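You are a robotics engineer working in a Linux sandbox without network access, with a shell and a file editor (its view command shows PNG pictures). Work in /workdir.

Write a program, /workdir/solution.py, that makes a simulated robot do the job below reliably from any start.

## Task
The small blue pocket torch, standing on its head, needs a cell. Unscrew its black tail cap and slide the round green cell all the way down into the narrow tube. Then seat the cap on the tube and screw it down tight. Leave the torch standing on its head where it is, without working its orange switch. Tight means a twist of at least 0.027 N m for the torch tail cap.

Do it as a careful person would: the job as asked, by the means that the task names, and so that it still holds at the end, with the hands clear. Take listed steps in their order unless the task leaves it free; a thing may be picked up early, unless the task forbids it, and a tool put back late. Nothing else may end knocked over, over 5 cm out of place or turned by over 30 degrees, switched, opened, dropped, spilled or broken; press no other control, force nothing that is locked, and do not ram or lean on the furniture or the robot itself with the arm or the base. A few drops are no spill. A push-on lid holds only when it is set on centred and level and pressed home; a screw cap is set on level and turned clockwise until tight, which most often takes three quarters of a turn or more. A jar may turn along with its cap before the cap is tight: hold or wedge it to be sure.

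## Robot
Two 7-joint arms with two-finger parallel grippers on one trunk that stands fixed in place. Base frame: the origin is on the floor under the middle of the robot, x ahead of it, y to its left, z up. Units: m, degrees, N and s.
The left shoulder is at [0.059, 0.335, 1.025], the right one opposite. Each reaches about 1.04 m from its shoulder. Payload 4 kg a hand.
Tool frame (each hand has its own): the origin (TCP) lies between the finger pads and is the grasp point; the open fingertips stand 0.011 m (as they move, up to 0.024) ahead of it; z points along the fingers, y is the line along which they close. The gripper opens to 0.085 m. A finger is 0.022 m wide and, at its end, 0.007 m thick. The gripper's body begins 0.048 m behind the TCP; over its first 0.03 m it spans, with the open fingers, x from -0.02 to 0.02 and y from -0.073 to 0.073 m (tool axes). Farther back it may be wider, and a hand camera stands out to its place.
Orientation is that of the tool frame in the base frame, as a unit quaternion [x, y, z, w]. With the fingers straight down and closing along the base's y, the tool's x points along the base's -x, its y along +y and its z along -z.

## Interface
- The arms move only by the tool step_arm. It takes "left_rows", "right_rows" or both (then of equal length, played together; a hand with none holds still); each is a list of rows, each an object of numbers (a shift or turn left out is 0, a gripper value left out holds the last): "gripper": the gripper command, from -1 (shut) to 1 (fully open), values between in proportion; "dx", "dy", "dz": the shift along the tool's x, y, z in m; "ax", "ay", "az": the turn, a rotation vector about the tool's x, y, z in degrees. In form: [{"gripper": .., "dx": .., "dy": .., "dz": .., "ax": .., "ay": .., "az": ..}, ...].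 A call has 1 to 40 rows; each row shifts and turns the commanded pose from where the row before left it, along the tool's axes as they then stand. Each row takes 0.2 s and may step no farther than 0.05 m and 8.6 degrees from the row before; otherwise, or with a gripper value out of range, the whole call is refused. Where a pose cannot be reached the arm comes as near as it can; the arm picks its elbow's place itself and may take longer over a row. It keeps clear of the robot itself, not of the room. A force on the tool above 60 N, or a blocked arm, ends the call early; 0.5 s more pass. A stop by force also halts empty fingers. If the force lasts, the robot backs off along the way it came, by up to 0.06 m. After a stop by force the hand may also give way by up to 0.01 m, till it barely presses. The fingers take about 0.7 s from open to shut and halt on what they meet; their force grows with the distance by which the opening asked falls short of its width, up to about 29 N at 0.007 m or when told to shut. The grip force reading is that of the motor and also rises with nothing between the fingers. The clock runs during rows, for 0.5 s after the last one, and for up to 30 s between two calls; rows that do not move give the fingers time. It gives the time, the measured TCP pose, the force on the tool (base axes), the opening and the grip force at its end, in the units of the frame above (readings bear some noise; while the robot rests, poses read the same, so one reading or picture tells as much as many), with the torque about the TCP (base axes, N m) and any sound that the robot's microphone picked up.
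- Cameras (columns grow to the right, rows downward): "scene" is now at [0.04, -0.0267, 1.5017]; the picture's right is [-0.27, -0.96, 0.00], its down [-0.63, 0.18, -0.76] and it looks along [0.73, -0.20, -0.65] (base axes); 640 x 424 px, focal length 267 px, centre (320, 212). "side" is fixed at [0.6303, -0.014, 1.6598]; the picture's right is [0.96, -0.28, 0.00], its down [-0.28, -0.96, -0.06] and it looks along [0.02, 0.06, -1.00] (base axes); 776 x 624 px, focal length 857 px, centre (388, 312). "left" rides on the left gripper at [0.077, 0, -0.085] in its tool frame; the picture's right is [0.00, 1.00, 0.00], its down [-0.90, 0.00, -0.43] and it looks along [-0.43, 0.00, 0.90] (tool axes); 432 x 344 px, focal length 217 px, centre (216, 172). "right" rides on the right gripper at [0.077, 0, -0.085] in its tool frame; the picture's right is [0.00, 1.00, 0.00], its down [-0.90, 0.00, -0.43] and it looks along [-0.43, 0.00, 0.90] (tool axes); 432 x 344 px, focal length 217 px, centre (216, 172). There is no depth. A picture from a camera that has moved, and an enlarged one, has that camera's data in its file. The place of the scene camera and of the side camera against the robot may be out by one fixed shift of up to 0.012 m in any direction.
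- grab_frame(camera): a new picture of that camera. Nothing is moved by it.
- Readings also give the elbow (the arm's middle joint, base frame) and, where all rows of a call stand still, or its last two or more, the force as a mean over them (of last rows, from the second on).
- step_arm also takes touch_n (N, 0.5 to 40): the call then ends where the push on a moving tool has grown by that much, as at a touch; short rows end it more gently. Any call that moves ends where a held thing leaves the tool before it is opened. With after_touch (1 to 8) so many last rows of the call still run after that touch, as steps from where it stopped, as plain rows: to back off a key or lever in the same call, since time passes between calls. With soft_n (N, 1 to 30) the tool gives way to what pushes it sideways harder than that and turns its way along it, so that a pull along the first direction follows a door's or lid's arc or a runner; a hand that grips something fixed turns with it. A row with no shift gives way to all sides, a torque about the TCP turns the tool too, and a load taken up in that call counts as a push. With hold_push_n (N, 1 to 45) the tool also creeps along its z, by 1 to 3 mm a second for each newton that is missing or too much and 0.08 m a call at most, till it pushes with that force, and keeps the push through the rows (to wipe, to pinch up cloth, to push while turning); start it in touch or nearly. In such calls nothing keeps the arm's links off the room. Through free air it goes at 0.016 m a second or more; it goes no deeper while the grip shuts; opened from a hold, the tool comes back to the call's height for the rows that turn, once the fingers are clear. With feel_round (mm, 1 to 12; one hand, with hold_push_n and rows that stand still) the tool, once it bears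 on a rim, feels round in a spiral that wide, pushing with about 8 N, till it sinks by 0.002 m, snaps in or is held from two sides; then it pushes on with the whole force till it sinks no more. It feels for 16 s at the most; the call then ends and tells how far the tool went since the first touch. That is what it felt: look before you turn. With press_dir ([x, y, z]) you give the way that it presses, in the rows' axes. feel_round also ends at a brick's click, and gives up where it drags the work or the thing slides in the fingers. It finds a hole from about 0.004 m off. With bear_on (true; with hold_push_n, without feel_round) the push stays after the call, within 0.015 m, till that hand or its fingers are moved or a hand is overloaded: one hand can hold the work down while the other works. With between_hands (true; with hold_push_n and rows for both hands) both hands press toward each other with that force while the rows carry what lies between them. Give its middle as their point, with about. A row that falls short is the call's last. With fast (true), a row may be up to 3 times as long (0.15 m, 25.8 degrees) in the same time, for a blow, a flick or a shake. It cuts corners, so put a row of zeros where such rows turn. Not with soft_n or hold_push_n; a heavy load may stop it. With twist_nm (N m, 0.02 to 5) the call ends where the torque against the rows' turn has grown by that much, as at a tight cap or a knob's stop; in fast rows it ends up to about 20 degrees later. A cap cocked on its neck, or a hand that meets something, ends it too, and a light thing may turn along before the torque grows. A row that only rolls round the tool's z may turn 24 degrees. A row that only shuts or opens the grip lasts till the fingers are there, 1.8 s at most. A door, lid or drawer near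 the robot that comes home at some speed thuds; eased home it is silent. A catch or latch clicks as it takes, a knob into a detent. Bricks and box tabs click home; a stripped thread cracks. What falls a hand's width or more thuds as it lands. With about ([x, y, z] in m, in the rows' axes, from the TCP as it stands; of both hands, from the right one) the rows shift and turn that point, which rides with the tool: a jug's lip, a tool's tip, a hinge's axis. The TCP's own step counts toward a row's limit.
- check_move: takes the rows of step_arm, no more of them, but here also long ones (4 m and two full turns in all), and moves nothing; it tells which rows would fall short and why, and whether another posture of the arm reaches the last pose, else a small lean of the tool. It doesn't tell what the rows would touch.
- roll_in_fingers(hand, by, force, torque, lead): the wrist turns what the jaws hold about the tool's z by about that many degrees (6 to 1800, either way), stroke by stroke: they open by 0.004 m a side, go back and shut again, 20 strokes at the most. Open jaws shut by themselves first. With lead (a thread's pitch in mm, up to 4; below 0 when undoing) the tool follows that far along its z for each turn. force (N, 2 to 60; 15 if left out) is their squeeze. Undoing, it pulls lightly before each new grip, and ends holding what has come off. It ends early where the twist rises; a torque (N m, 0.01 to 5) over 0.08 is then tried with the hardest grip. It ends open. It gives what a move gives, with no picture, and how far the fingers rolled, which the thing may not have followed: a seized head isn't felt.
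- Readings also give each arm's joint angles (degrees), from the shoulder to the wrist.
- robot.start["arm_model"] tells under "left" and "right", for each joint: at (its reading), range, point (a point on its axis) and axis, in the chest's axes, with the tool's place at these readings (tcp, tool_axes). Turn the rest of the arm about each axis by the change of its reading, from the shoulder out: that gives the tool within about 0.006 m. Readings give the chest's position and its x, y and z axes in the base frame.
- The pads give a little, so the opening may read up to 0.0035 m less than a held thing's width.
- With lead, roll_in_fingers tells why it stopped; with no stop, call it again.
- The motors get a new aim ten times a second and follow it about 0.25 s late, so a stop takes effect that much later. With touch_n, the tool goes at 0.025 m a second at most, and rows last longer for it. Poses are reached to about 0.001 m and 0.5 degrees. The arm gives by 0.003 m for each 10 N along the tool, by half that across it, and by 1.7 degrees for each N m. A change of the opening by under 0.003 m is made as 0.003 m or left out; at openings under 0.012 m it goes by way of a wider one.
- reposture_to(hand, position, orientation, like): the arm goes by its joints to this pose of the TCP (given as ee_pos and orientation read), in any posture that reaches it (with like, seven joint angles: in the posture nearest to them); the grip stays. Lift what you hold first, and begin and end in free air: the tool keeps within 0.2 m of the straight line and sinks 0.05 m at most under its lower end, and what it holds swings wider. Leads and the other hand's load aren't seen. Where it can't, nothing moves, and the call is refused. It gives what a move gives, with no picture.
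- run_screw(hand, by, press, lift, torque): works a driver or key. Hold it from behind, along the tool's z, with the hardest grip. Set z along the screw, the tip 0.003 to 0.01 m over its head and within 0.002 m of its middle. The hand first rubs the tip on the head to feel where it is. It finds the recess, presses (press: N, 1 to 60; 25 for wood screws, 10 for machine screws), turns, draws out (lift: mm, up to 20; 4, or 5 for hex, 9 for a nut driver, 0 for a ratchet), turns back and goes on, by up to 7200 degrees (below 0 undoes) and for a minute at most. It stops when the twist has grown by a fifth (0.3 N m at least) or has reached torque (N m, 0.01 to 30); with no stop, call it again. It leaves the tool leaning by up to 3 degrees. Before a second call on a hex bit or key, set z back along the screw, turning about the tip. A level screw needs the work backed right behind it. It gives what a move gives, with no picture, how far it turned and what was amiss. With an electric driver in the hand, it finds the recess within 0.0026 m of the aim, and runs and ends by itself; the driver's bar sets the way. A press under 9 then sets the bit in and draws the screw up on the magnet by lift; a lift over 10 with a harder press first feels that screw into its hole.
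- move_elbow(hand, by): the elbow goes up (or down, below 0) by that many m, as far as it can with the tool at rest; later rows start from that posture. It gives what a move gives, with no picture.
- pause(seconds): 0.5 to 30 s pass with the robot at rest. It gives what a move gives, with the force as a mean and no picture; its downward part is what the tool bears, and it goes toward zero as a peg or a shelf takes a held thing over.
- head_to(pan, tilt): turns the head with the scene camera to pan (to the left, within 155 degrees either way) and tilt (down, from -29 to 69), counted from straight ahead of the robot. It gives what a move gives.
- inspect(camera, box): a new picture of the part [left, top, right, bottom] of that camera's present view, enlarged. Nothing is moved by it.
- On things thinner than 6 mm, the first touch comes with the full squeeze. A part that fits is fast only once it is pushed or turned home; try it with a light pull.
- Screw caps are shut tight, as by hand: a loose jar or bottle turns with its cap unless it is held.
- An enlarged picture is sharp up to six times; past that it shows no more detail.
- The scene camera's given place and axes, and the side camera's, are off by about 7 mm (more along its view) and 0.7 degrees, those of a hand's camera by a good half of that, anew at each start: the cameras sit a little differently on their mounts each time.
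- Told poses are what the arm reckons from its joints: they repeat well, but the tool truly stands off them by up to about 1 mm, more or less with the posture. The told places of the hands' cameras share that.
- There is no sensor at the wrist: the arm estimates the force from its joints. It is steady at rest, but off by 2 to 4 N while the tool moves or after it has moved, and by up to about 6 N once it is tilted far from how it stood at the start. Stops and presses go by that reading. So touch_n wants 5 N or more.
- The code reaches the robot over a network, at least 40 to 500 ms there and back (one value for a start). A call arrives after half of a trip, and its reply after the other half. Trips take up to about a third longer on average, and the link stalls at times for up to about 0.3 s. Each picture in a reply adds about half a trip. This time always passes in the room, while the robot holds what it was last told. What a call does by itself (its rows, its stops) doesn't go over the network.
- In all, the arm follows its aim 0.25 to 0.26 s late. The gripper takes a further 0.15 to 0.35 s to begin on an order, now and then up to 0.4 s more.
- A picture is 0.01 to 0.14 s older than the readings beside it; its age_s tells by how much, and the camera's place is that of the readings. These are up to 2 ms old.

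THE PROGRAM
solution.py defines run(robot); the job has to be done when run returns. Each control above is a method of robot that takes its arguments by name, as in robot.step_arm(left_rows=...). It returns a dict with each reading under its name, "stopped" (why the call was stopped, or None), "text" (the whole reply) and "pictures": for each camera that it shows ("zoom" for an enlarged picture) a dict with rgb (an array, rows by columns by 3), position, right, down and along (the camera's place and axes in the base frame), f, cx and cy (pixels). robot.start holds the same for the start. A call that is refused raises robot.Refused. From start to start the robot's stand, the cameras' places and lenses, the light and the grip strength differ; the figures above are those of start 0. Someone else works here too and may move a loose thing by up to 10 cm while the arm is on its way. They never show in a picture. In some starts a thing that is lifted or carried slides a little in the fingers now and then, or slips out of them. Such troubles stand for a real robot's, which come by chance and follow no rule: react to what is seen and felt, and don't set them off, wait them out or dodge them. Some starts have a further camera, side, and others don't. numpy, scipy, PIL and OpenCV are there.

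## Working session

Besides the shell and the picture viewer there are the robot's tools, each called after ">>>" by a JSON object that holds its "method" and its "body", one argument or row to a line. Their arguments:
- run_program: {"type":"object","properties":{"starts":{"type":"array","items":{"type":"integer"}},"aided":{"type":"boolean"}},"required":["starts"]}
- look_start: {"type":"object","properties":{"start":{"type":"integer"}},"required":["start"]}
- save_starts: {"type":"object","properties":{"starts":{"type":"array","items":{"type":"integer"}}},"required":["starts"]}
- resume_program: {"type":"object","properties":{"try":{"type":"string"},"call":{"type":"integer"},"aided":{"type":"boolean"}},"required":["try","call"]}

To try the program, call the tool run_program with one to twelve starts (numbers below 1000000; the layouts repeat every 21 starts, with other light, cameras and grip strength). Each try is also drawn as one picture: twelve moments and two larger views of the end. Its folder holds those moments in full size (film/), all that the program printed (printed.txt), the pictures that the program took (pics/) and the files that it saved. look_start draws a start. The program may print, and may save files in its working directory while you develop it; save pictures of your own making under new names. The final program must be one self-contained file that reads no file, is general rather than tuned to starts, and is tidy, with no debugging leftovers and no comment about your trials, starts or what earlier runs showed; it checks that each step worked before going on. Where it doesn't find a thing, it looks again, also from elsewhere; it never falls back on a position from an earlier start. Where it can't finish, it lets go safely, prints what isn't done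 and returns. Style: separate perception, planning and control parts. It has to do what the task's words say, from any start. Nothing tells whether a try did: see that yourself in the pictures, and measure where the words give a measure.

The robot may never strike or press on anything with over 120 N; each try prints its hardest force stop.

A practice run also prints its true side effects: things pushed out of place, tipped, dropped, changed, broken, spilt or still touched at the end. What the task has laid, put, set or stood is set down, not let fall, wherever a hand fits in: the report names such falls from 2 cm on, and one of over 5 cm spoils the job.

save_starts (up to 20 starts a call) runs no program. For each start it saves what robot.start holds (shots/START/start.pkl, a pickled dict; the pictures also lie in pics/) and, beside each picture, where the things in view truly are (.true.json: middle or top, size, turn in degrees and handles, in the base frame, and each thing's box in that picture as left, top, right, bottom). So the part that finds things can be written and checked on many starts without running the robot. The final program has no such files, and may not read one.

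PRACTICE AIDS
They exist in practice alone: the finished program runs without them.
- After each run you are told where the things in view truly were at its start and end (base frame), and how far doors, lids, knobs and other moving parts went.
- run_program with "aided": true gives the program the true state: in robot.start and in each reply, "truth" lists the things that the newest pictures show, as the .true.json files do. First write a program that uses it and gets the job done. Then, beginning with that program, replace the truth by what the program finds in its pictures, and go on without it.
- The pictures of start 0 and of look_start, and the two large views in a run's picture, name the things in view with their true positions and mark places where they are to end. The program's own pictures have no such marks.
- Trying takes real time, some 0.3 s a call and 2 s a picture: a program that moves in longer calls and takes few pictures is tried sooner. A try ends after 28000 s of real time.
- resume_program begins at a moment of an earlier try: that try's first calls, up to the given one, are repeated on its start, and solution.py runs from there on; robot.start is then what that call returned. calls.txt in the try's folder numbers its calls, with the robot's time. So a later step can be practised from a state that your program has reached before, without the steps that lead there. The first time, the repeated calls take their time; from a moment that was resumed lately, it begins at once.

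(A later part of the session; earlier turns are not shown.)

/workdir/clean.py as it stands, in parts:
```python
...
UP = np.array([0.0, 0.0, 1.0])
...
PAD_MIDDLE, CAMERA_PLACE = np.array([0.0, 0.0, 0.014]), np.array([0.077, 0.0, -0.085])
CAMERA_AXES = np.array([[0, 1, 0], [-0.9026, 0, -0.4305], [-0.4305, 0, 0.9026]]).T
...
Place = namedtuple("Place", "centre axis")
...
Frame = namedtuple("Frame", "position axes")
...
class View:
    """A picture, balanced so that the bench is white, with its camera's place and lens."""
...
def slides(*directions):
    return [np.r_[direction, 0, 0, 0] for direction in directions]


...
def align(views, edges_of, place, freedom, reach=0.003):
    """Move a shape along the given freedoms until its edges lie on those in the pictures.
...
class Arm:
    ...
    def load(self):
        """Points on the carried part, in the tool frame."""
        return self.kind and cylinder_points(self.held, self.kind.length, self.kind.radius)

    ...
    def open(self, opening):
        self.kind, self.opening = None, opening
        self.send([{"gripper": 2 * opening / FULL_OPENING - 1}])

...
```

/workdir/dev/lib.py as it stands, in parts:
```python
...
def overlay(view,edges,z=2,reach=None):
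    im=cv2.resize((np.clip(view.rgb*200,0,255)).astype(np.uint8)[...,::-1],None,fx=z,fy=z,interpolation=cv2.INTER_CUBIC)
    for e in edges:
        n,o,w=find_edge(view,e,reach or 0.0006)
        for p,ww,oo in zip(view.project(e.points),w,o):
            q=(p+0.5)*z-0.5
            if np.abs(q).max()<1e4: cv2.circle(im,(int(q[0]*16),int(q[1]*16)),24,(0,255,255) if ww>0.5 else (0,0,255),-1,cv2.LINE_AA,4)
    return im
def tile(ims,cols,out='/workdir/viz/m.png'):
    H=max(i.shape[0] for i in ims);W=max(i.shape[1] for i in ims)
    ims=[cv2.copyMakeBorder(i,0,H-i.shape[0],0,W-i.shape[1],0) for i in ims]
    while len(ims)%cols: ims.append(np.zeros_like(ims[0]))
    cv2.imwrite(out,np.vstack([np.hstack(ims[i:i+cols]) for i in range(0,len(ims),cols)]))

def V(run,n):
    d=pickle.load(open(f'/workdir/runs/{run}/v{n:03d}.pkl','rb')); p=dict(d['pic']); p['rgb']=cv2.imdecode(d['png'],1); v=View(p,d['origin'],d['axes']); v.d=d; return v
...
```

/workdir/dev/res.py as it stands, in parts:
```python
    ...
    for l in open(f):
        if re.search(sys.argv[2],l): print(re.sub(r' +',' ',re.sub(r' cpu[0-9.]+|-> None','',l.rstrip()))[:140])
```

```bash
cd /workdir && cp dev/candidate_035.py solution.py; sed -E 's/ cpu[0-9.]+//; s/ +/ /g' runs/037_start60/log.txt | sed -n '12,60p' | cut -c1-230; cat runs/037_start60/calls.txt | paste - - - - | cut -c1-200
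```

```text
 19.2 see_torch(left) -> 0.002913 [730.4 47.9 835.7] q0.88 T [730. 50. 798.] y-90.0 t0 v9
 21.1 send left n4 {} stopped=None R[ 658.6 -40. 1008.2] f[-2.2, 0.8, -0.4] w0.0852 g0.0 | L[719.8 89.6 823.8] f[-2.4, -1.7, -1.2] w0.0704 g0.1 T [730. 50. 844.] y-90.0 t0 [730. 50. 798.] y-90.0 t0
 21.1 see_torch(left) -> 0.0005731 [730. 48.3 835.7] q0.95 T [730. 50. 798.] y-90.0 t0 v10
 22.7 send left n3 {} stopped=None R[ 658.6 -40. 1008.2] f[-1.7, 0.7, -0.2] w0.0852 g0.0 | L[727.2 61.8 821.3] f[-2.6, -1.3, -1.0] w0.0604 g0.0 T [730. 50. 844.] y-90.0 t0 [730. 50. 798.] y-90.0 t0
 22.7 see_torch(left) -> 0.0004186 [730.2 48.4 835.4] q0.88 T [730. 50. 798.] y-90.0 t0 v11
 25.0 send left n1 {} stopped=None R[ 658.6 -39.9 1008.2] f[-1.7, 0.7, -0.3] w0.0852 g0.1 | L[727.1 61.8 821.5] f[-2.8, -1.3, -1.1] w0.024 g31.6 T [730. 50. 844.] y-90.0 t0 [730. 50. 798.] y-90.0 t0
 25.0 see_torch(left) -> 0.0002732 [730.5 48.4 835.4] q0.75 T [730. 50. 798.] y-90.0 t0 v12
 25.0 tube_state() -> covered q0.16 [-1.7 7.6 3.6] v13
 28.0 send right n7 {} stopped=None R[725. 48.8 886.3] f[-0.7, 2.6, -0.6] w0.0396 g0.1 | L[727.1 61.9 821.5] f[-2.7, -1.3, -1.0] w0.024 g31.6 T [730. 50. 844.] y-90.0 t0 [730. 50. 798.] y-90.0 t0
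 28.0 register(v14 [730.5 48.4 843.4] ax(y0 t0.0)) -> v14 q0.94 d[ 1.2 -2.1 0.1] off[ 1.2 -2.1 0.1] v14
 29.1 send right n1 {} stopped=None R[725. 50.8 879.4] f[-1.8, -0.4, -1.4] w0.0396 g0.1 | L[727.1 61.7 821.5] f[-2.3, -1.3, -1.4] w0.024 g31.7 T [730. 50. 844.] y-90.0 t0 [730. 50. 798.] y-90.0 t0
 30.8 send right n5 {'touch_n': 6.0} stopped=None R[725.4 50.5 862.8] f[-1.4, 1.8, 0.3] w0.0396 g0.1 | L[727.1 61.7 821.5] f[-2.4, -1.3, -1.5] w0.024 g32.2 T [730. 50. 844.] y-90.0 t0 [730. 50. 798.] y-90.0 t0
 30.8 feel_to(F[725.3 48.4 863.3] [ 0. 0. 30.]) -> 0 v14
 30.8 reach_cap(True [0. 0. 0.]) -> None Stroke(pitch=30, low=0, high=75) v14
 32.0 send right n1 {} stopped=None R[725.2 50.6 862.7] f[-1.1, 1.5, 0.4] w0.0252 g32.1 | L[727.1 61.6 821.5] f[-2.5, -1.3, -1.4] w0.024 g32.1 T [730. 50. 844.] y-90.0 t0 [730. 50. 798.] y-90.0 t0
 34.8 send right n10 {} stopped=None R[729. 46.1 863.1] f[-1.4, 1.8, -1.4] w0.0252 g31.8 | L[727.3 61.8 821.5] f[-2.3, -1.1, -1.5] w0.024 g31.9 T [730. 50. 845.] y-15.0 t0 [730. 50. 798.] y-90.0 t0
 36.0 send right n1 {} stopped=None R[729.8 45.8 863.2] f[0.4, 0.4, -1.8] w0.034 g0.0 | L[727. 61.6 821.5] f[-2.8, -1.5, -1.1] w0.024 g32.0 T [730. 50. 845.] y-15.0 t0 [730. 50. 798.] y-90.0 t0
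 38.7 send right n10 {} stopped=None R[725.5 50.1 863.9] f[-2.0, 1.0, -1.7] w0.034 g0.1 | L[727.1 61.6 821.5] f[-2.3, -1.3, -1.3] w0.024 g31.6 T [730. 50. 845.] y-15.0 t0 [730. 50. 798.] y-90.0 t0
 40.1 send right n1 {} stopped=None R[725.3 50.4 863.1] f[-1.7, 0.9, -0.1] w0.0248 g31.5 | L[727.1 61.6 821.5] f[-2.5, -1.3, -1.4] w0.024 g32.1 T [730. 50. 845.] y-15.0 t0 [730. 50. 798.] y-90.0 t0
 42.8 send right n10 {} stopped=None R[729.4 46. 864.1] f[-0.6, 0.4, -0.8] w0.0248 g31.7 | L[727.6 61.8 821.5] f[-1.4, -0.7, -0.6] w0.024 g32.4 T [731. 50. 845.] y60.0 t0 [731. 50. 798.] y-90.0 t0
 44.0 send right n1 {} stopped=None R[729.3 45.5 864.3] f[0.4, 1.6, -1.1] w0.0336 g0.0 | L[726.8 61.3 821.5] f[-3.0, -2.2, -0.9] w0.024 g31.4 T [730. 49. 845.] y60.0 t0 [730. 49. 798.] y-90.0 t0
 46.7 send right n10 {} stopped=None R[724.8 50.6 862.6] f[-0.9, 0.5, -1.7] w0.0336 g0.0 | L[727. 61.4 821.5] f[-2.8, -2.0, -1.1] w0.024 g31.8 T [730. 50. 845.] y60.0 t0 [730. 50. 798.] y-90.0 t0
 48.0 send right n1 {} stopped=None R[725. 50.7 864.2] f[-0.8, 0.4, -0.1] w0.0248 g31.5 | L[727. 61.6 821.5] f[-2.7, -1.9, -0.8] w0.024 g31.9 T [730. 50. 845.] y60.0 t0 [730. 50. 798.] y-90.0 t0
 50.6 send right n10 {} stopped=None R[729. 46. 864.8] f[-3.6, -1.5, 0.5] w0.0248 g31.8 | L[727.4 61.7 821.4] f[-1.6, -0.8, -1.7] w0.024 g31.9 T [731. 50. 846.] y135.0 t0 [731. 50. 798.] y-89.0 t0
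 51.9 send right n1 {} stopped=None R[729.3 45.7 863.9] f[-1.0, -0.4, -1.7] w0.0336 g0.1 | L[726.9 61.3 821.5] f[-3.1, -1.1, -2.1] w0.024 g30.9 T [730. 49. 846.] y135.0 t0 [730. 49. 798.] y-89.0 t0
 54.5 send right n10 {} stopped=None R[725.8 50.4 864.1] f[-2.4, 0.4, -0.8] w0.0336 g0.0 | L[727. 61.4 821.5] f[-3.1, -1.2, -2.1] w0.024 g31.8 T [730. 50. 846.] y135.0 t0 [730. 50. 798.] y-89.0 t0
 56.0 send right n1 {} stopped=None R[725.2 50.4 864.1] f[0.8, 0.3, -0.1] w0.0252 g31.8 | L[727. 61.6 821.5] f[-3.0, -0.8, -2.2] w0.024 g32.3 T [730. 50. 846.] y135.0 t0 [730. 50. 798.] y-89.0 t0
 58.6 send right n10 {} stopped=None R[729.2 45.8 864.9] f[-2.4, 1.6, -1.1] w0.0252 g31.8 | L[727.4 61.6 821.6] f[-1.7, -2.0, -0.1] w0.024 g31.3 T [731. 50. 846.] y-150.0 t0 [731. 50. 798.] y-89.0 t0
 60.3 send right n5 {} stopped=None R[729. 45.4 867.2] f[0.5, 1.2, -5.5] w0.0252 g31.6 | L[727.3 61.2 824.3] f[-2.2, -0.9, 1.4] w0.024 g31.4 T [731. 49. 848.] y-150.0 t0 [731. 49. 800.] y-89.0 t0
 61.1 send right n1 {} stopped=None R[728.9 45.8 865. ] f[-3.0, 1.6, -1.4] w0.0252 g32.1 | L[727.3 61.5 821.8] f[-0.1, -1.8, 0.0] w0.024 g31.9 T [730. 50. 846.] y-150.0 t0 [731. 50. 798.] y-89.0 t0
 61.1 cap_comes_off() -> False v14
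 62.4 send right n1 {} stopped=None R[729.5 45.5 864.2] f[-0.4, 1.2, -1.2] w0.034 g0.1 | L[726.8 61.3 821.6] f[-2.2, -1.9, -0.6] w0.024 g31.7 T [730. 49. 846.] y-150.0 t0 [730. 49. 798.] y-89.0 t0
 65.2 send right n10 {} stopped=None R[725.8 50.2 864.9] f[-1.5, 1.2, -0.3] w0.034 g0.1 | L[727. 61.4 821.6] f[-1.9, -1.9, -1.4] w0.024 g32.0 T [730. 50. 846.] y-150.0 t0 [730. 50. 798.] y-89.0 t0
 66.6 send right n1 {} stopped=None R[725.4 50.4 865.1] f[-2.5, 2.8, -0.2] w0.0248 g32.3 | L[727. 61.5 821.6] f[-1.7, -1.8, -1.4] w0.024 g32.0 T [730. 50. 846.] y-150.0 t0 [730. 50. 798.] y-89.0 t0
 69.3 send right n10 {} stopped=None R[729. 45.2 865.9] f[-0.9, 1.7, -0.7] w0.0248 g31.6 | L[727. 61.1 821.6] f[-2.4, -2.0, -2.0] w0.024 g31.7 T [730. 49. 846.] y-75.0 t0 [730. 49. 798.] y-89.0 t0
 70.9 send right n5 {} stopped=None R[729.8 45.2 869.3] f[-0.9, 0.9, -2.0] w0.0248 g31.5 | L[727. 61.5 821.6] f[-2.8, -1.8, -1.5] w0.024 g31.7 T [731. 49. 850.] y-75.0 t0 [730. 50. 798.] y-89.0 t0
 70.9 cap_comes_off() -> True v14
 72.4 send right n4 {'touch_n': 8.0} stopped=None R[729.8 44.8 882.1] f[1.5, 0.5, -0.6] w0.0248 g32.4 | L[727. 61.5 821.6] f[-2.8, -1.8, -1.7] w0.024 g31.7 T [731. 49. 863.] y-75.0 t0 [730. 50. 798.] y-89.0 t0
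 72.4 feel_to(F[729.1 43.3 881.3] [75. 75. 30.] 8) -> 0 v14
 72.4 unscrew() -> None el 1.09 1.20 R[-43, 44, 18, 58, 47] v14
 75.0 send right n8 {} stopped=None R[717.4 -23.3 797.4] f[-1.8, -0.3, -1.4] w0.0248 g15.4 | L[727. 61.5 821.6] f[-2.7, -1.8, -1.6] w0.024 g31.5 T [718. -20. 768.] y-72.0 t0 [730. 50. 798.] y-89.0 t0
 76.4 send right n3 {'touch_n': 5.0} stopped=stopped in row 3 (right hand): the force on the tool changed by as much as was asked; the commanded pose now lies on the row's line, as far along as the tool got R[718. -22.8 791.9] f[0
 77.6 send right n2 {'touch_n': 5.0} stopped=stopped in row 2 (right hand): the force on the tool changed by as much as was asked; the commanded pose now lies on the row's line, as far along as the tool got R[717.3 -23.1 791.8] f[
 77.6 feel_to(F[717. -25.6 786.3] [75. 75. 30.] 5) -> 0.007057 v14
 78.9 send right n1 {} stopped=None R[717.3 -23.2 791.7] f[-0.1, 2.4, -1.3] w0.0424 g0.1 | L[727. 61.5 821.6] f[-2.9, -1.7, -1.6] w0.024 g31.6 T [718. -21. 768.] y-72.0 t0 [730. 50. 798.] y-89.0 t0
 80.1 send right n3 {} stopped=None R[717.3 -23.8 827. ] f[-0.2, 0.7, -0.4] w0.0424 g0.0 | L[727. 61.5 821.6] f[-2.7, -1.8, -1.7] w0.024 g31.9 T [718. -21. 768.] y-72.0 t0 [730. 50. 798.] y-89.0 t0
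 hollow_look v15 0.005
 80.1 study(right cap [719.5 -20.3 773.3]) -> True [718.6 -22.6 767.4] ax(y0 t0.0) T [718. -21. 768.] y-72.0 t0 v15
 80.1 put_down(right F[717. -25.6 787.3] [75. 75. 30.]) -> None el 1.09 1.20 R[-43, 58, 17, 48, 52] v15
1 0.1 s inspect	2 0.4 s inspect	3 1.9 s head_to	4 2.1 s inspect
5 2.5 s check_move	6 5.2 s step_arm	7 5.3 s inspect	8 5.7 s grab_frame
9 6.1 s check_move	10 9.3 s step_arm	11 9.5 s grab_frame	12 9.7 s check_move
13 11.3 s step_arm	14 11.5 s grab_frame	15 11.8 s inspect	16 12.2 s check_move
17 16.4 s step_arm	18 19.2 s move_elbow	19 19.4 s inspect	20 21.1 s step_arm
21 21.2 s inspect	22 22.7 s step_arm	23 22.9 s inspect	24 25.0 s step_arm
25 25.2 s inspect	26 25.7 s inspect	27 25.9 s check_move	28 28.0 s step_arm
29 28.2 s inspect	30 29.1 s step_arm	31 30.8 s step_arm	32 32.0 s step_arm
33 34.8 s step_arm	34 36.0 s step_arm	35 38.7 s step_arm	36 40.1 s step_arm
37 42.8 s step_arm	38 44.0 s step_arm	39 46.7 s step_arm	40 48.0 s step_arm
41 50.6 s step_arm	42 51.9 s step_arm	43 54.5 s step_arm	44 56.0 s step_arm
45 58.6 s step_arm	46 60.3 s step_arm	47 61.1 s step_arm	48 62.4 s step_arm
49 65.2 s step_arm	50 66.6 s step_arm	51 69.3 s step_arm	52 70.9 s step_arm
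53 72.4 s step_arm	54 72.7 s check_move	55 75.0 s step_arm	56 76.4 s step_arm
57 77.6 s step_arm	58 78.9 s step_arm	59 80.1 s step_arm	60 80.3 s inspect
61 80.7 s inspect	62 81.0 s grab_frame	63 81.2 s grab_frame	
```

```bash
cd /workdir && cat > solution.py <<'EOF'
import numpy as np
def run(robot):
    L=robot.start
    print(L['time'],L['stopped'])
    for h in ('right','left'): print(h,L[h+'_ee_pos'],L[h+'_orientation'],L[h+'_ft_force'],L[h+'_wrist_torque'],L[h+'_width'],L[h+'_gripper_force'])
    for c in ('left','right'):
        r=robot.grab_frame(camera=c)
        print([(t['name'][-5:],t['centre'],t.get('yaw'),t.get('tilt')) for t in r.get('truth') or [] if t['name'] in('torch tail cap','pocket torch')])
EOF
```

```text
(no output)
```

>>> {"method": "resume_program", "body": {
  "try": "036_start60",
  "call": 45,
  "aided": true
}}

```text
start 60: the program ran to its end; ended at 59 s after 2 calls; force stops 0; side effects: pocket torch is still touched; pocket torch/cap is still touched; picture: runs/038_start60/film.png
truly, at the start (base frame, m): pocket torch middle [0.73, 0.05, 0.798], turned -90.0 degrees; rechargeable cell middle [0.71, -0.1, 0.767], turned 90.0 degrees; pocket torch tube top [0.73, 0.05, 0.79], turned -90.0 degrees; torch tail cap middle [0.73, 0.05, 0.844], turned -90.0 degrees; pocket torch switch middle [0.715, 0.05, 0.802], slid to -0.0 (shut 0.0, open 0.006)
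truly, at the end (base frame, m): pocket torch middle [0.73, 0.05, 0.798], turned -90.0 degrees; rechargeable cell middle [0.71, -0.1, 0.767], turned 90.0 degrees; pocket torch tube top [0.73, 0.05, 0.79], turned -90.0 degrees; torch tail cap middle [0.73, 0.05, 0.846], turned -151.0 degrees; pocket torch switch middle [0.715, 0.05, 0.803], slid to -0.0 (shut 0.0, open 0.006); treble knob middle [0.899, 0.102, 0.771], turned to 50.0 degrees (shut -135.0, open 135.0); bass knob middle [0.904, 0.083, 0.771], turned to -0.0 degrees (shut -135.0, open 135.0); volume knob middle [0.908, 0.064, 0.771], turned to 70.0 degrees (shut 0.0, open 270.0); amplifier middle [0.957, 0.095, 0.77], turned 102.0 degrees; phone middle [0.951, -0.014, 0.764], turned -78.0 degrees; red clip jaw middle [0.98, -0.129, 0.767], turned to -0.0 degrees (shut 0.0, open 14.0); red clip middle [0.979, -0.129, 0.764], turned 164.0 degrees; black test lead middle [1.05, 0.004, 0.765]; red torch lead middle [1.0, -0.156, 0.775]; torch reflector middle [0.961, -0.207, 0.777], turned -58.0 degrees; small black clip jaw middle [1.035, -0.107, 0.767], turned to -0.0 degrees (shut 0.0, open 14.0)
truly, parts that move: pocket torch switch slides from 0 (shut) to 6 (open) mm: -0 at the start, -0 to -0 on the way, -0 at the end; bass knob turns from -135 (shut) to 135 (open) degrees: -0 at the start, -0 to -0 on the way, -0 at the end; volume knob turns from 0 (shut) to 270 (open) degrees: 70 at the start, 70 to 70 on the way, 70 at the end; treble knob turns from -135 (shut) to 135 (open) degrees: 50 at the start, 50 to 50 on the way, 50 at the end; red clip jaw turns from 0 (shut) to 14 (open) degrees: -0 at the start, -0 to -0 on the way, -0 at the end; small black clip jaw turns from 0 (shut) to 14 (open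) degrees: -0 at the start, -0 to -0 on the way, -0 at the end; cell tester sliding contact slides from 0 (shut) to 12 (open) mm: 0 at the start, 0 to 0 on the way, 0 at the end
58.8 None
right [0.7287, 0.0454, 0.8646] [0.767, 0.586, 0.207, -0.158] [-1.7, 1.0, 0.1] [-0.15, -0.31, -0.34] 0.0252 31.7
left [0.7272, 0.0615, 0.8224] [0.577, -0.451, 0.536, 0.419] [-3.1, -2.0, -0.2] [0.07, -0.07, 0.47] 0.024 31.8
[('torch', [0.73, 0.05, 0.798], -90.0, 0), ('l cap', [0.73, 0.05, 0.846], -151.0, 0)]
[('torch', [0.73, 0.05, 0.798], -90.0, 0), ('l cap', [0.73, 0.05, 0.846], -151.0, 0)]
```

>>> {"method": "resume_program", "body": {
  "try": "036_start60",
  "call": 46,
  "aided": true
}}

```text
start 60: the program ran to its end; ended at 61 s after 2 calls; force stops 0; side effects: pocket torch is still touched; pocket torch/cap is still touched; pocket torch switch is still touched; picture: runs/039_start60/film.png
truly, at the start (base frame, m): pocket torch middle [0.73, 0.05, 0.798], turned -90.0 degrees; rechargeable cell middle [0.71, -0.1, 0.767], turned 90.0 degrees; pocket torch tube top [0.73, 0.05, 0.79], turned -90.0 degrees; torch tail cap middle [0.73, 0.05, 0.844], turned -90.0 degrees; pocket torch switch middle [0.715, 0.05, 0.802], slid to -0.0 (shut 0.0, open 0.006)
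truly, at the end (base frame, m): pocket torch middle [0.73, 0.05, 0.802], turned -90.0 degrees; rechargeable cell middle [0.71, -0.1, 0.767], turned 90.0 degrees; pocket torch tube top [0.73, 0.05, 0.794], turned -90.0 degrees; torch tail cap middle [0.73, 0.05, 0.85], turned -151.0 degrees; treble knob middle [0.899, 0.102, 0.771], turned to 50.0 degrees (shut -135.0, open 135.0); bass knob middle [0.904, 0.083, 0.771], turned to -0.0 degrees (shut -135.0, open 135.0); volume knob middle [0.908, 0.064, 0.771], turned to 70.0 degrees (shut 0.0, open 270.0); amplifier middle [0.957, 0.095, 0.77], turned 102.0 degrees; phone middle [0.951, -0.014, 0.764], turned -78.0 degrees; red clip jaw middle [0.98, -0.129, 0.767], turned to -0.0 degrees (shut 0.0, open 14.0); red clip middle [0.979, -0.129, 0.764], turned 164.0 degrees; black test lead middle [1.05, 0.004, 0.765]; red torch lead middle [1.0, -0.156, 0.775]; torch reflector middle [0.961, -0.207, 0.777], turned -58.0 degrees; small black clip jaw middle [1.035, -0.107, 0.767], turned to -0.0 degrees (shut 0.0, open 14.0); small black clip middle [1.034, -0.107, 0.764], turned 140.0 degrees
truly, parts that move: pocket torch switch slides from 0 (shut) to 6 (open) mm: -0 at the start, -0 to -0 on the way, -0 at the end; treble knob turns from -135 (shut) to 135 (open) degrees: 50 at the start, 50 to 50 on the way, 50 at the end; bass knob turns from -135 (shut) to 135 (open) degrees: -0 at the start, -0 to -0 on the way, -0 at the end; volume knob turns from 0 (shut) to 270 (open) degrees: 70 at the start, 70 to 70 on the way, 70 at the end; red clip jaw turns from 0 (shut) to 14 (open) degrees: -0 at the start, -0 to -0 on the way, -0 at the end; small black clip jaw turns from 0 (shut) to 14 (open) degrees: -0 at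 the start, -0 to -0 on the way, -0 at the end
60.4 None
right [0.7284, 0.0455, 0.8681] [0.768, 0.585, 0.207, -0.16] [-1.1, 1.0, -3.2] [0.01, -0.22, -0.4] 0.0252 31.8
left [0.727, 0.0611, 0.8224] [0.576, -0.45, 0.537, 0.42] [-3.0, -1.6, 1.5] [0.09, -0.12, 0.49] 0.024 31.8
[('torch', [0.73, 0.05, 0.802], -90.0, 0), ('l cap', [0.73, 0.05, 0.85], -151.0, 0)]
[('torch', [0.73, 0.05, 0.802], -90.0, 0), ('l cap', [0.73, 0.05, 0.85], -151.0, 0)]
```

>>> {"method": "resume_program", "body": {
  "try": "036_start60",
  "call": 47,
  "aided": true
}}

```text
start 60: the program ran to its end; ended at 63 s after 2 calls; force stops 0; side effects: pocket torch is still touched; pocket torch/cap is still touched; pocket torch switch is still touched; picture: runs/040_start60/film.png
truly, at the start (base frame, m): pocket torch middle [0.73, 0.05, 0.798], turned -90.0 degrees; rechargeable cell middle [0.71, -0.1, 0.767], turned 90.0 degrees; pocket torch tube top [0.73, 0.05, 0.79], turned -90.0 degrees; torch tail cap middle [0.73, 0.05, 0.844], turned -90.0 degrees; pocket torch switch middle [0.715, 0.05, 0.802], slid to -0.0 (shut 0.0, open 0.006)
truly, at the end (base frame, m): pocket torch middle [0.73, 0.05, 0.807], turned -90.0 degrees; rechargeable cell middle [0.71, -0.1, 0.767], turned 90.0 degrees; pocket torch tube top [0.73, 0.05, 0.799], turned -90.0 degrees; torch tail cap middle [0.73, 0.049, 0.855], turned -150.0 degrees; treble knob middle [0.899, 0.102, 0.771], turned to 50.0 degrees (shut -135.0, open 135.0); bass knob middle [0.904, 0.083, 0.771], turned to -0.0 degrees (shut -135.0, open 135.0); volume knob middle [0.908, 0.064, 0.771], turned to 70.0 degrees (shut 0.0, open 270.0); amplifier middle [0.957, 0.095, 0.77], turned 102.0 degrees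; phone middle [0.951, -0.014, 0.764], turned -78.0 degrees; red clip jaw middle [0.98, -0.129, 0.767], turned to -0.0 degrees (shut 0.0, open 14.0); red clip middle [0.979, -0.129, 0.764], turned 164.0 degrees; black test lead middle [1.05, 0.004, 0.765]; red torch lead middle [1.0, -0.156, 0.775]; small black clip jaw middle [1.035, -0.107, 0.767], turned to -0.0 degrees (shut 0.0, open 14.0); torch reflector middle [0.961, -0.207, 0.777], turned -58.0 degrees; small black clip middle [1.034, -0.107, 0.764], turned 140.0 degrees
truly, parts that move: pocket torch switch slides from 0 (shut) to 6 (open) mm: -0 at the start, -0 to -0 on the way, -0 at the end; treble knob turns from -135 (shut) to 135 (open) degrees: 50 at the start, 50 to 50 on the way, 50 at the end; bass knob turns from -135 (shut) to 135 (open) degrees: -0 at the start, -0 to -0 on the way, -0 at the end; volume knob turns from 0 (shut) to 270 (open) degrees: 70 at the start, 70 to 70 on the way, 70 at the end; red clip jaw turns from 0 (shut) to 14 (open) degrees: -0 at the start, -0 to -0 on the way, -0 at the end; small black clip jaw turns from 0 (shut) to 14 (open) degrees: -0 at the start, -0 to -0 on the way, -0 at the end
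62.1 stopped in row 4 (right hand): the force on the tool changed by as much as was asked; the commanded pose now lies on the row's line, as far along as the tool got
right [0.7291, 0.0454, 0.8741] [0.766, 0.588, 0.206, -0.158] [-0.2, 0.5, -3.1] [-0.17, -0.11, -0.38] 0.0252 31.7
left [0.7278, 0.0608, 0.8283] [0.574, -0.45, 0.539, 0.421] [-2.9, -1.0, 1.1] [-0.19, -0.03, 0.48] 0.024 31.8
[('torch', [0.731, 0.05, 0.807], -90.0, 0), ('l cap', [0.731, 0.049, 0.855], -150.0, 0)]
[('torch', [0.731, 0.05, 0.807], -90.0, 0), ('l cap', [0.731, 0.049, 0.855], -150.0, 0)]
```

>>> {"method": "resume_program", "body": {
  "try": "036_start60",
  "call": 48,
  "aided": true
}}

```text
start 60: the program ran to its end; ended at 64 s after 2 calls; force stops 0; side effects: pocket torch is still touched; pocket torch/cap is still touched; pocket torch switch is still touched; picture: runs/041_start60/film.png
truly, at the start (base frame, m): pocket torch middle [0.73, 0.05, 0.798], turned -90.0 degrees; rechargeable cell middle [0.71, -0.1, 0.767], turned 90.0 degrees; pocket torch tube top [0.73, 0.05, 0.79], turned -90.0 degrees; torch tail cap middle [0.73, 0.05, 0.844], turned -90.0 degrees; pocket torch switch middle [0.715, 0.05, 0.802], slid to -0.0 (shut 0.0, open 0.006)
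truly, at the end (base frame, m): pocket torch middle [0.73, 0.05, 0.81], turned -90.0 degrees; rechargeable cell middle [0.71, -0.1, 0.767], turned 90.0 degrees; pocket torch tube top [0.73, 0.05, 0.802], turned -90.0 degrees; torch tail cap middle [0.73, 0.05, 0.858], turned -150.0 degrees; treble knob middle [0.899, 0.102, 0.771], turned to 50.0 degrees (shut -135.0, open 135.0); bass knob middle [0.904, 0.083, 0.771], turned to -0.0 degrees (shut -135.0, open 135.0); volume knob middle [0.908, 0.064, 0.771], turned to 70.0 degrees (shut 0.0, open 270.0); amplifier middle [0.957, 0.095, 0.77], turned 102.0 degrees; phone middle [0.951, -0.014, 0.764], turned -78.0 degrees; red clip jaw middle [0.98, -0.129, 0.767], turned to -0.0 degrees (shut 0.0, open 14.0); red clip middle [0.979, -0.129, 0.764], turned 164.0 degrees; black test lead middle [1.05, 0.004, 0.765]; red torch lead middle [1.0, -0.156, 0.775]; small black clip jaw middle [1.035, -0.107, 0.767], turned to -0.0 degrees (shut 0.0, open 14.0); torch reflector middle [0.961, -0.207, 0.777], turned -58.0 degrees; small black clip middle [1.034, -0.107, 0.764], turned 140.0 degrees
truly, parts that move: pocket torch switch slides from 0 (shut) to 6 (open) mm: -0 at the start, -0 to -0 on the way, -0 at the end; treble knob turns from -135 (shut) to 135 (open) degrees: 50 at the start, 50 to 50 on the way, 50 at the end; bass knob turns from -135 (shut) to 135 (open) degrees: -0 at the start, -0 to -0 on the way, -0 at the end; volume knob turns from 0 (shut) to 270 (open) degrees: 70 at the start, 70 to 70 on the way, 70 at the end; red clip jaw turns from 0 (shut) to 14 (open) degrees: -0 at the start, -0 to -0 on the way, -0 at the end; small black clip jaw turns from 0 (shut) to 14 (open) degrees: -0 at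 the start, -0 to -0 on the way, -0 at the end
63.2 None
right [0.7287, 0.0454, 0.8766] [0.767, 0.588, 0.203, -0.156] [2.8, -1.1, -8.4] [-0.03, -0.27, -0.16] 0.0252 31.7
left [0.7274, 0.0605, 0.8306] [0.573, -0.449, 0.54, 0.423] [-3.9, 0.2, 5.1] [-0.22, 0.15, 0.29] 0.024 31.8
[('torch', [0.73, 0.05, 0.81], -90.0, 0), ('l cap', [0.73, 0.05, 0.858], -150.0, 0)]
[('torch', [0.73, 0.05, 0.81], -90.0, 0), ('l cap', [0.73, 0.05, 0.858], -150.0, 0)]
```

```bash
cd /workdir && cp dev/candidate_035.py solution.py; ls src; for r in runs/034_start2[2-5]; do echo == $r; grep -E "cap_comes_off" $r/log.txt | cut -c1-60 | tr '\n' ';'; echo; grep "turn undone" $r/log.txt | tail -7 | sed -E 's/ +/ /g' | cut -c1-120; done; grep -h "cap_comes_off" runs/0[23]*/log.txt | awk '{print $4}' | sort | uniq -c; cat dev/ed.py; cat dev/lib.py | head -60
```

```text
p0_head.py
p1_geom.py
p2_vision.py
p3_find.py
p4_plan.py
p5_arm.py
p6_job.py
== runs/034_start22
  57.6  cap_comes_off() -> False  v15 cpu0.0;  66.6  cap_comes_off() -> True  v15 cpu0.0;
 155.4 turn undone 13 ph 4.9/0.09 area 8.7 w 0.0252 tq 0.41 -0.34 T -88.0 cap -61.0 v44
 156.5 turn undone 4 ph -5.5/0.09 area 5.8 w 0.0252 tq 0.16 -0.16 T -88.0 cap -70.0 v46
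 157.7 turn undone -6 ph 7.0/0.08 area 7.2 w 0.0252 tq 0.4 -0.17 T -88.0 cap -76.0 v48
 158.8 turn undone -15 ph 1.3/0.03 area 6.7 w 0.0248 tq 0.56 -0.23 T -88.0 cap -76.0 v50
 164.1 turn undone -15 ph -7.1/0.14 area 7.6 w 0.0248 tq -0.09 -0.05 T -88.0 cap -76.0 v52
 165.3 turn undone -24 ph -8.6/0.16 area 7.0 w 0.0248 tq 0.54 -0.3 T -88.0 cap -77.0 v54
 166.5 turn undone -34 ph -7.6/0.12 area 6.4 w 0.0252 tq 0.22 -0.16 T -88.0 cap -76.0 v56
== runs/034_start23
  70.4  cap_comes_off() -> False  v15 cpu0.0;  80.8  cap_comes_off() -> True  v15 cpu0.0;
 199.9 turn undone 13 ph 6.4/0.08 area 10.9 w 0.0252 tq -0.05 0.39 T -89.0 cap -61.0 v44
 202.2 turn undone 4 ph -5.9/0.07 area 11.9 w 0.0252 tq 0.1 0.22 T -89.0 cap -70.0 v46
 204.5 turn undone -6 ph 7.2/0.13 area 11.8 w 0.0252 tq 0.17 0.11 T -89.0 cap -76.0 v48
 206.8 turn undone -15 ph 4.4/0.02 area 11.1 w 0.0249 tq 0.24 -0.04 T -89.0 cap -76.0 v50
 214.2 turn undone -15 ph -7.6/0.09 area 12.4 w 0.0249 tq 0.22 0.37 T -89.0 cap -75.0 v52
 216.5 turn undone -24 ph -8.0/0.10 area 12.7 w 0.0249 tq 0.19 0.09 T -89.0 cap -76.0 v54
 218.8 turn undone -34 ph -8.8/0.08 area 10.1 w 0.0252 tq 0.28 0.11 T -89.0 cap -76.0 v56
== runs/034_start24
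  53.3  cap_comes_off() -> False  v14 cpu0.0;  62.5  cap_comes_off() -> True  v14 cpu0.0;
 151.8 turn undone 13 ph 3.7/0.11 area 8.5 w 0.0252 tq 0.2 -0.22 T -89.0 cap -62.0 v41
 153.0 turn undone 4 ph -5.7/0.11 area 8.7 w 0.0252 tq 0.21 -0.25 T -89.0 cap -71.0 v43
 154.1 turn undone -6 ph 6.8/0.06 area 8.2 w 0.0252 tq 0.3 -0.4 T -89.0 cap -76.0 v45
 155.4 turn undone -15 ph 2.2/0.04 area 8.6 w 0.0248 tq 0.27 -0.49 T -89.0 cap -76.0 v47
 161.2 turn undone -15 ph -6.7/0.13 area 9.9 w 0.0248 tq 0.18 -0.22 T -89.0 cap -76.0 v49
 162.3 turn undone -24 ph -7.5/0.18 area 8.8 w 0.0248 tq 0.54 -0.54 T -89.0 cap -76.0 v51
 163.5 turn undone -34 ph -6.6/0.14 area 8.7 w 0.0252 tq 0.51 -0.45 T -89.0 cap -76.0 v53
== runs/034_start25
  64.5  cap_comes_off() -> False  v14 cpu0.0;  74.2  cap_comes_off() -> True  v14 cpu0.0;
 181.4 turn undone 13 ph 5.4/0.02 area 0.3 w 0.0252 tq -0.02 0.02 T -76.0 cap -61.0 v45
 183.1 turn undone 4 ph -8.4/0.03 area 0.3 w 0.0252 tq -0.04 -0.14 T -76.0 cap -70.0 v47
 184.8 turn undone -6 ph 7.6/0.07 area 0.5 w 0.0248 tq 0.05 -0.12 T -76.0 cap -72.0 v49
 186.5 turn undone -15 ph 5.7/0.03 area 0.7 w 0.0248 tq 0.03 -0.35 T -77.0 cap -73.0 v51
 193.4 turn undone -15 ph -4.4/0.15 area 0.5 w 0.0248 tq -0.13 -0.19 T -76.0 cap -72.0 v53
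 195.6 turn undone -24 ph -4.4/0.12 area 0.1 w 0.0252 tq 0.1 -0.36 T -77.0 cap -73.0 v55
 197.3 turn undone -34 ph -5.3/0.11 area 0.3 w 0.0252 tq 0.02 -0.33 T -77.0 cap -73.0 v57
     60 False
     59 True
def sub(f,*pairs):
    f='/workdir/'+f; s=open(f).read()
    for a,b in pairs:
        if isinstance(a,tuple):
            i=s.index(a[0]); j=s.index(a[1],i) if a[1] else len(s); s=s[:i]+b+s[j:]
        else:
            assert s.count(a)==1,(a,s.count(a)); s=s.replace(a,b)
    open(f,'w').write(s)
import pickle,glob,sys,os,json
def _load(*parts):
    g={}
    exec(compile(''.join(open(f).read() for f in sorted(glob.glob('/workdir/src/p*.py')) if not parts or any(p in f for p in parts)),'src','exec'),g); return g
globals().update({k:v for k,v in _load().items() if not k.startswith('__')})
np.set_printoptions(precision=2,suppress=True,linewidth=200)
def pic(f): return pickle.load(open(f,'rb'))['pic']
def overlay(view,edges,z=2,reach=None):
    im=cv2.resize((np.clip(view.rgb*200,0,255)).astype(np.uint8)[...,::-1],None,fx=z,fy=z,interpolation=cv2.INTER_CUBIC)
    for e in edges:
        n,o,w=find_edge(view,e,reach or 0.0006)
        for p,ww,oo in zip(view.project(e.points),w,o):
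            q=(p+0.5)*z-0.5
            if np.abs(q).max()<1e4: cv2.circle(im,(int(q[0]*16),int(q[1]*16)),24,(0,255,255) if ww>0.5 else (0,0,255),-1,cv2.LINE_AA,4)
    return im
def tile(ims,cols,out='/workdir/viz/m.png'):
    H=max(i.shape[0] for i in ims);W=max(i.shape[1] for i in ims)
    ims=[cv2.copyMakeBorder(i,0,H-i.shape[0],0,W-i.shape[1],0) for i in ims]
    while len(ims)%cols: ims.append(np.zeros_like(ims[0]))
    cv2.imwrite(out,np.vstack([np.hstack(ims[i:i+cols]) for i in range(0,len(ims),cols)]))

def V(run,n):
    d=pickle.load(open(f'/workdir/runs/{run}/v{n:03d}.pkl','rb')); p=dict(d['pic']); p['rgb']=cv2.imdecode(d['png'],1); v=View(p,d['origin'],d['axes']); v.d=d; return v
def fits(run): return pickle.load(open(f'/workdir/runs/{run}/fits.pkl','rb'))
```

```bash
cd /workdir && ls runs/039_start60/pics runs/038_start60/pics; python - <<'EOF'
import cv2,glob,numpy as np
ims=[cv2.resize(cv2.imread(sorted(glob.glob(f'/workdir/runs/{r}_start60/pics/*_left.png'))[-1])[40:300,110:330],None,fx=2,fy=2,interpolation=cv2.INTER_CUBIC) for r in ('038','039','040','041')]
cv2.imwrite('/workdir/viz/m.png',np.hstack(ims))
EOF
```

```text
runs/038_start60/pics:
057_left.json
057_left.png
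058_right.json
058_right.png

runs/039_start60/pics:
058_left.json
058_left.png
059_right.json
059_right.png
```

View /workdir/viz/m.png

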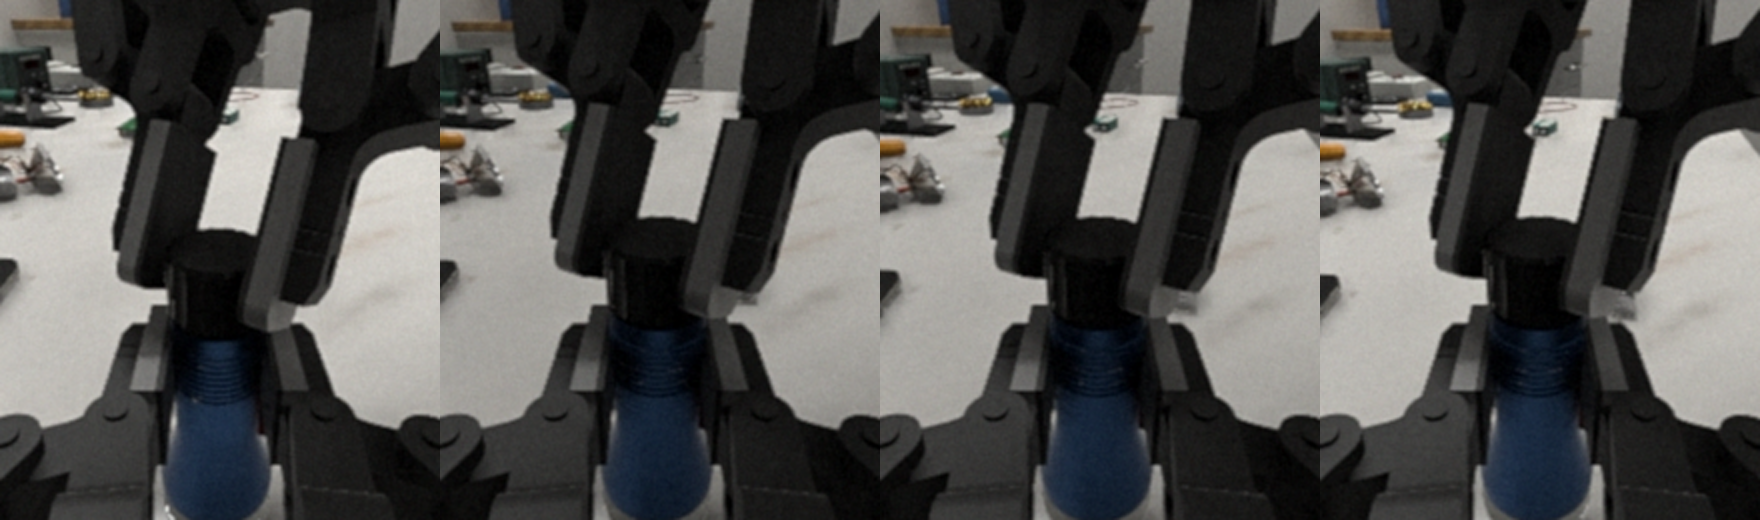

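```bash
cd /workdir/dev && cat > e11.py <<'EOF'
from lib import *
v=V('037_start60',13); fr=Frame(*v.d['arms']['left'][0]); mouth=v.d['mouth']
mp=(v.origin-fr.position)@fr.axes; ma=fr.axes.T@v.axes
ims=[]
for r in ('038','039','040','041'):
    f=sorted(glob.glob(f'/workdir/runs/{r}_start60/pics/*_left.png'))[-1]; j=json.load(open(f[:-3]+'json'))
    if r=='038': print(j)
    p=dict(j); p['rgb']=cv2.imread(f)[...,::-1].copy()
    for k,a in (('f','focal_px'),): p.setdefault(k,j.get(a))
    told=np.column_stack([p['right'],p['down'],p['along']]); axes=Rotation.from_matrix(told@CAMERA_AXES.T).as_matrix(); pos=np.array(p['position'])-axes@CAMERA_PLACE
    w=View(p,pos+axes@mp,axes@ma)
    for e in (mouth_edges,open_torch_edges):
        s,m=align([w],e,Place(mouth,UP),slides(UP),0.007); print(r,e.__name__,(s.centre-mouth)*1000,m)
        ims.append(overlay(w,e(s,w.origin),3)[360:900,500:820])
tile(ims,4)
EOF
python e11.py
```

```text
{'position': [0.7084, 0.1371, 0.905], 'right': [-0.9701, -0.2425, 0.0008], 'down': [-0.1203, 0.4784, -0.8698], 'along': [0.2105, -0.844, -0.4933], 'f': 217.0, 'cx': 216.0, 'cy': 172.0, 'age_s': 0.045}
038 mouth_edges [ 0.    0.   -2.49] 0.14666666090488434
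038 open_torch_edges [ 0.    0.   -0.22] 0.46071675419807434
039 mouth_edges [0.   0.   1.05] 0.1599999964237213
039 open_torch_edges [0.   0.   2.22] 0.3900246024131775
040 mouth_edges [ 0.    0.   -8.15] 0.14219219982624054
040 open_torch_edges [0.   0.   9.52] 0.429400235414505
041 mouth_edges [ 0.    0.   -5.35] 0.11999999731779099
041 open_torch_edges [ 0.    0.   12.32] 0.430881530046463
```

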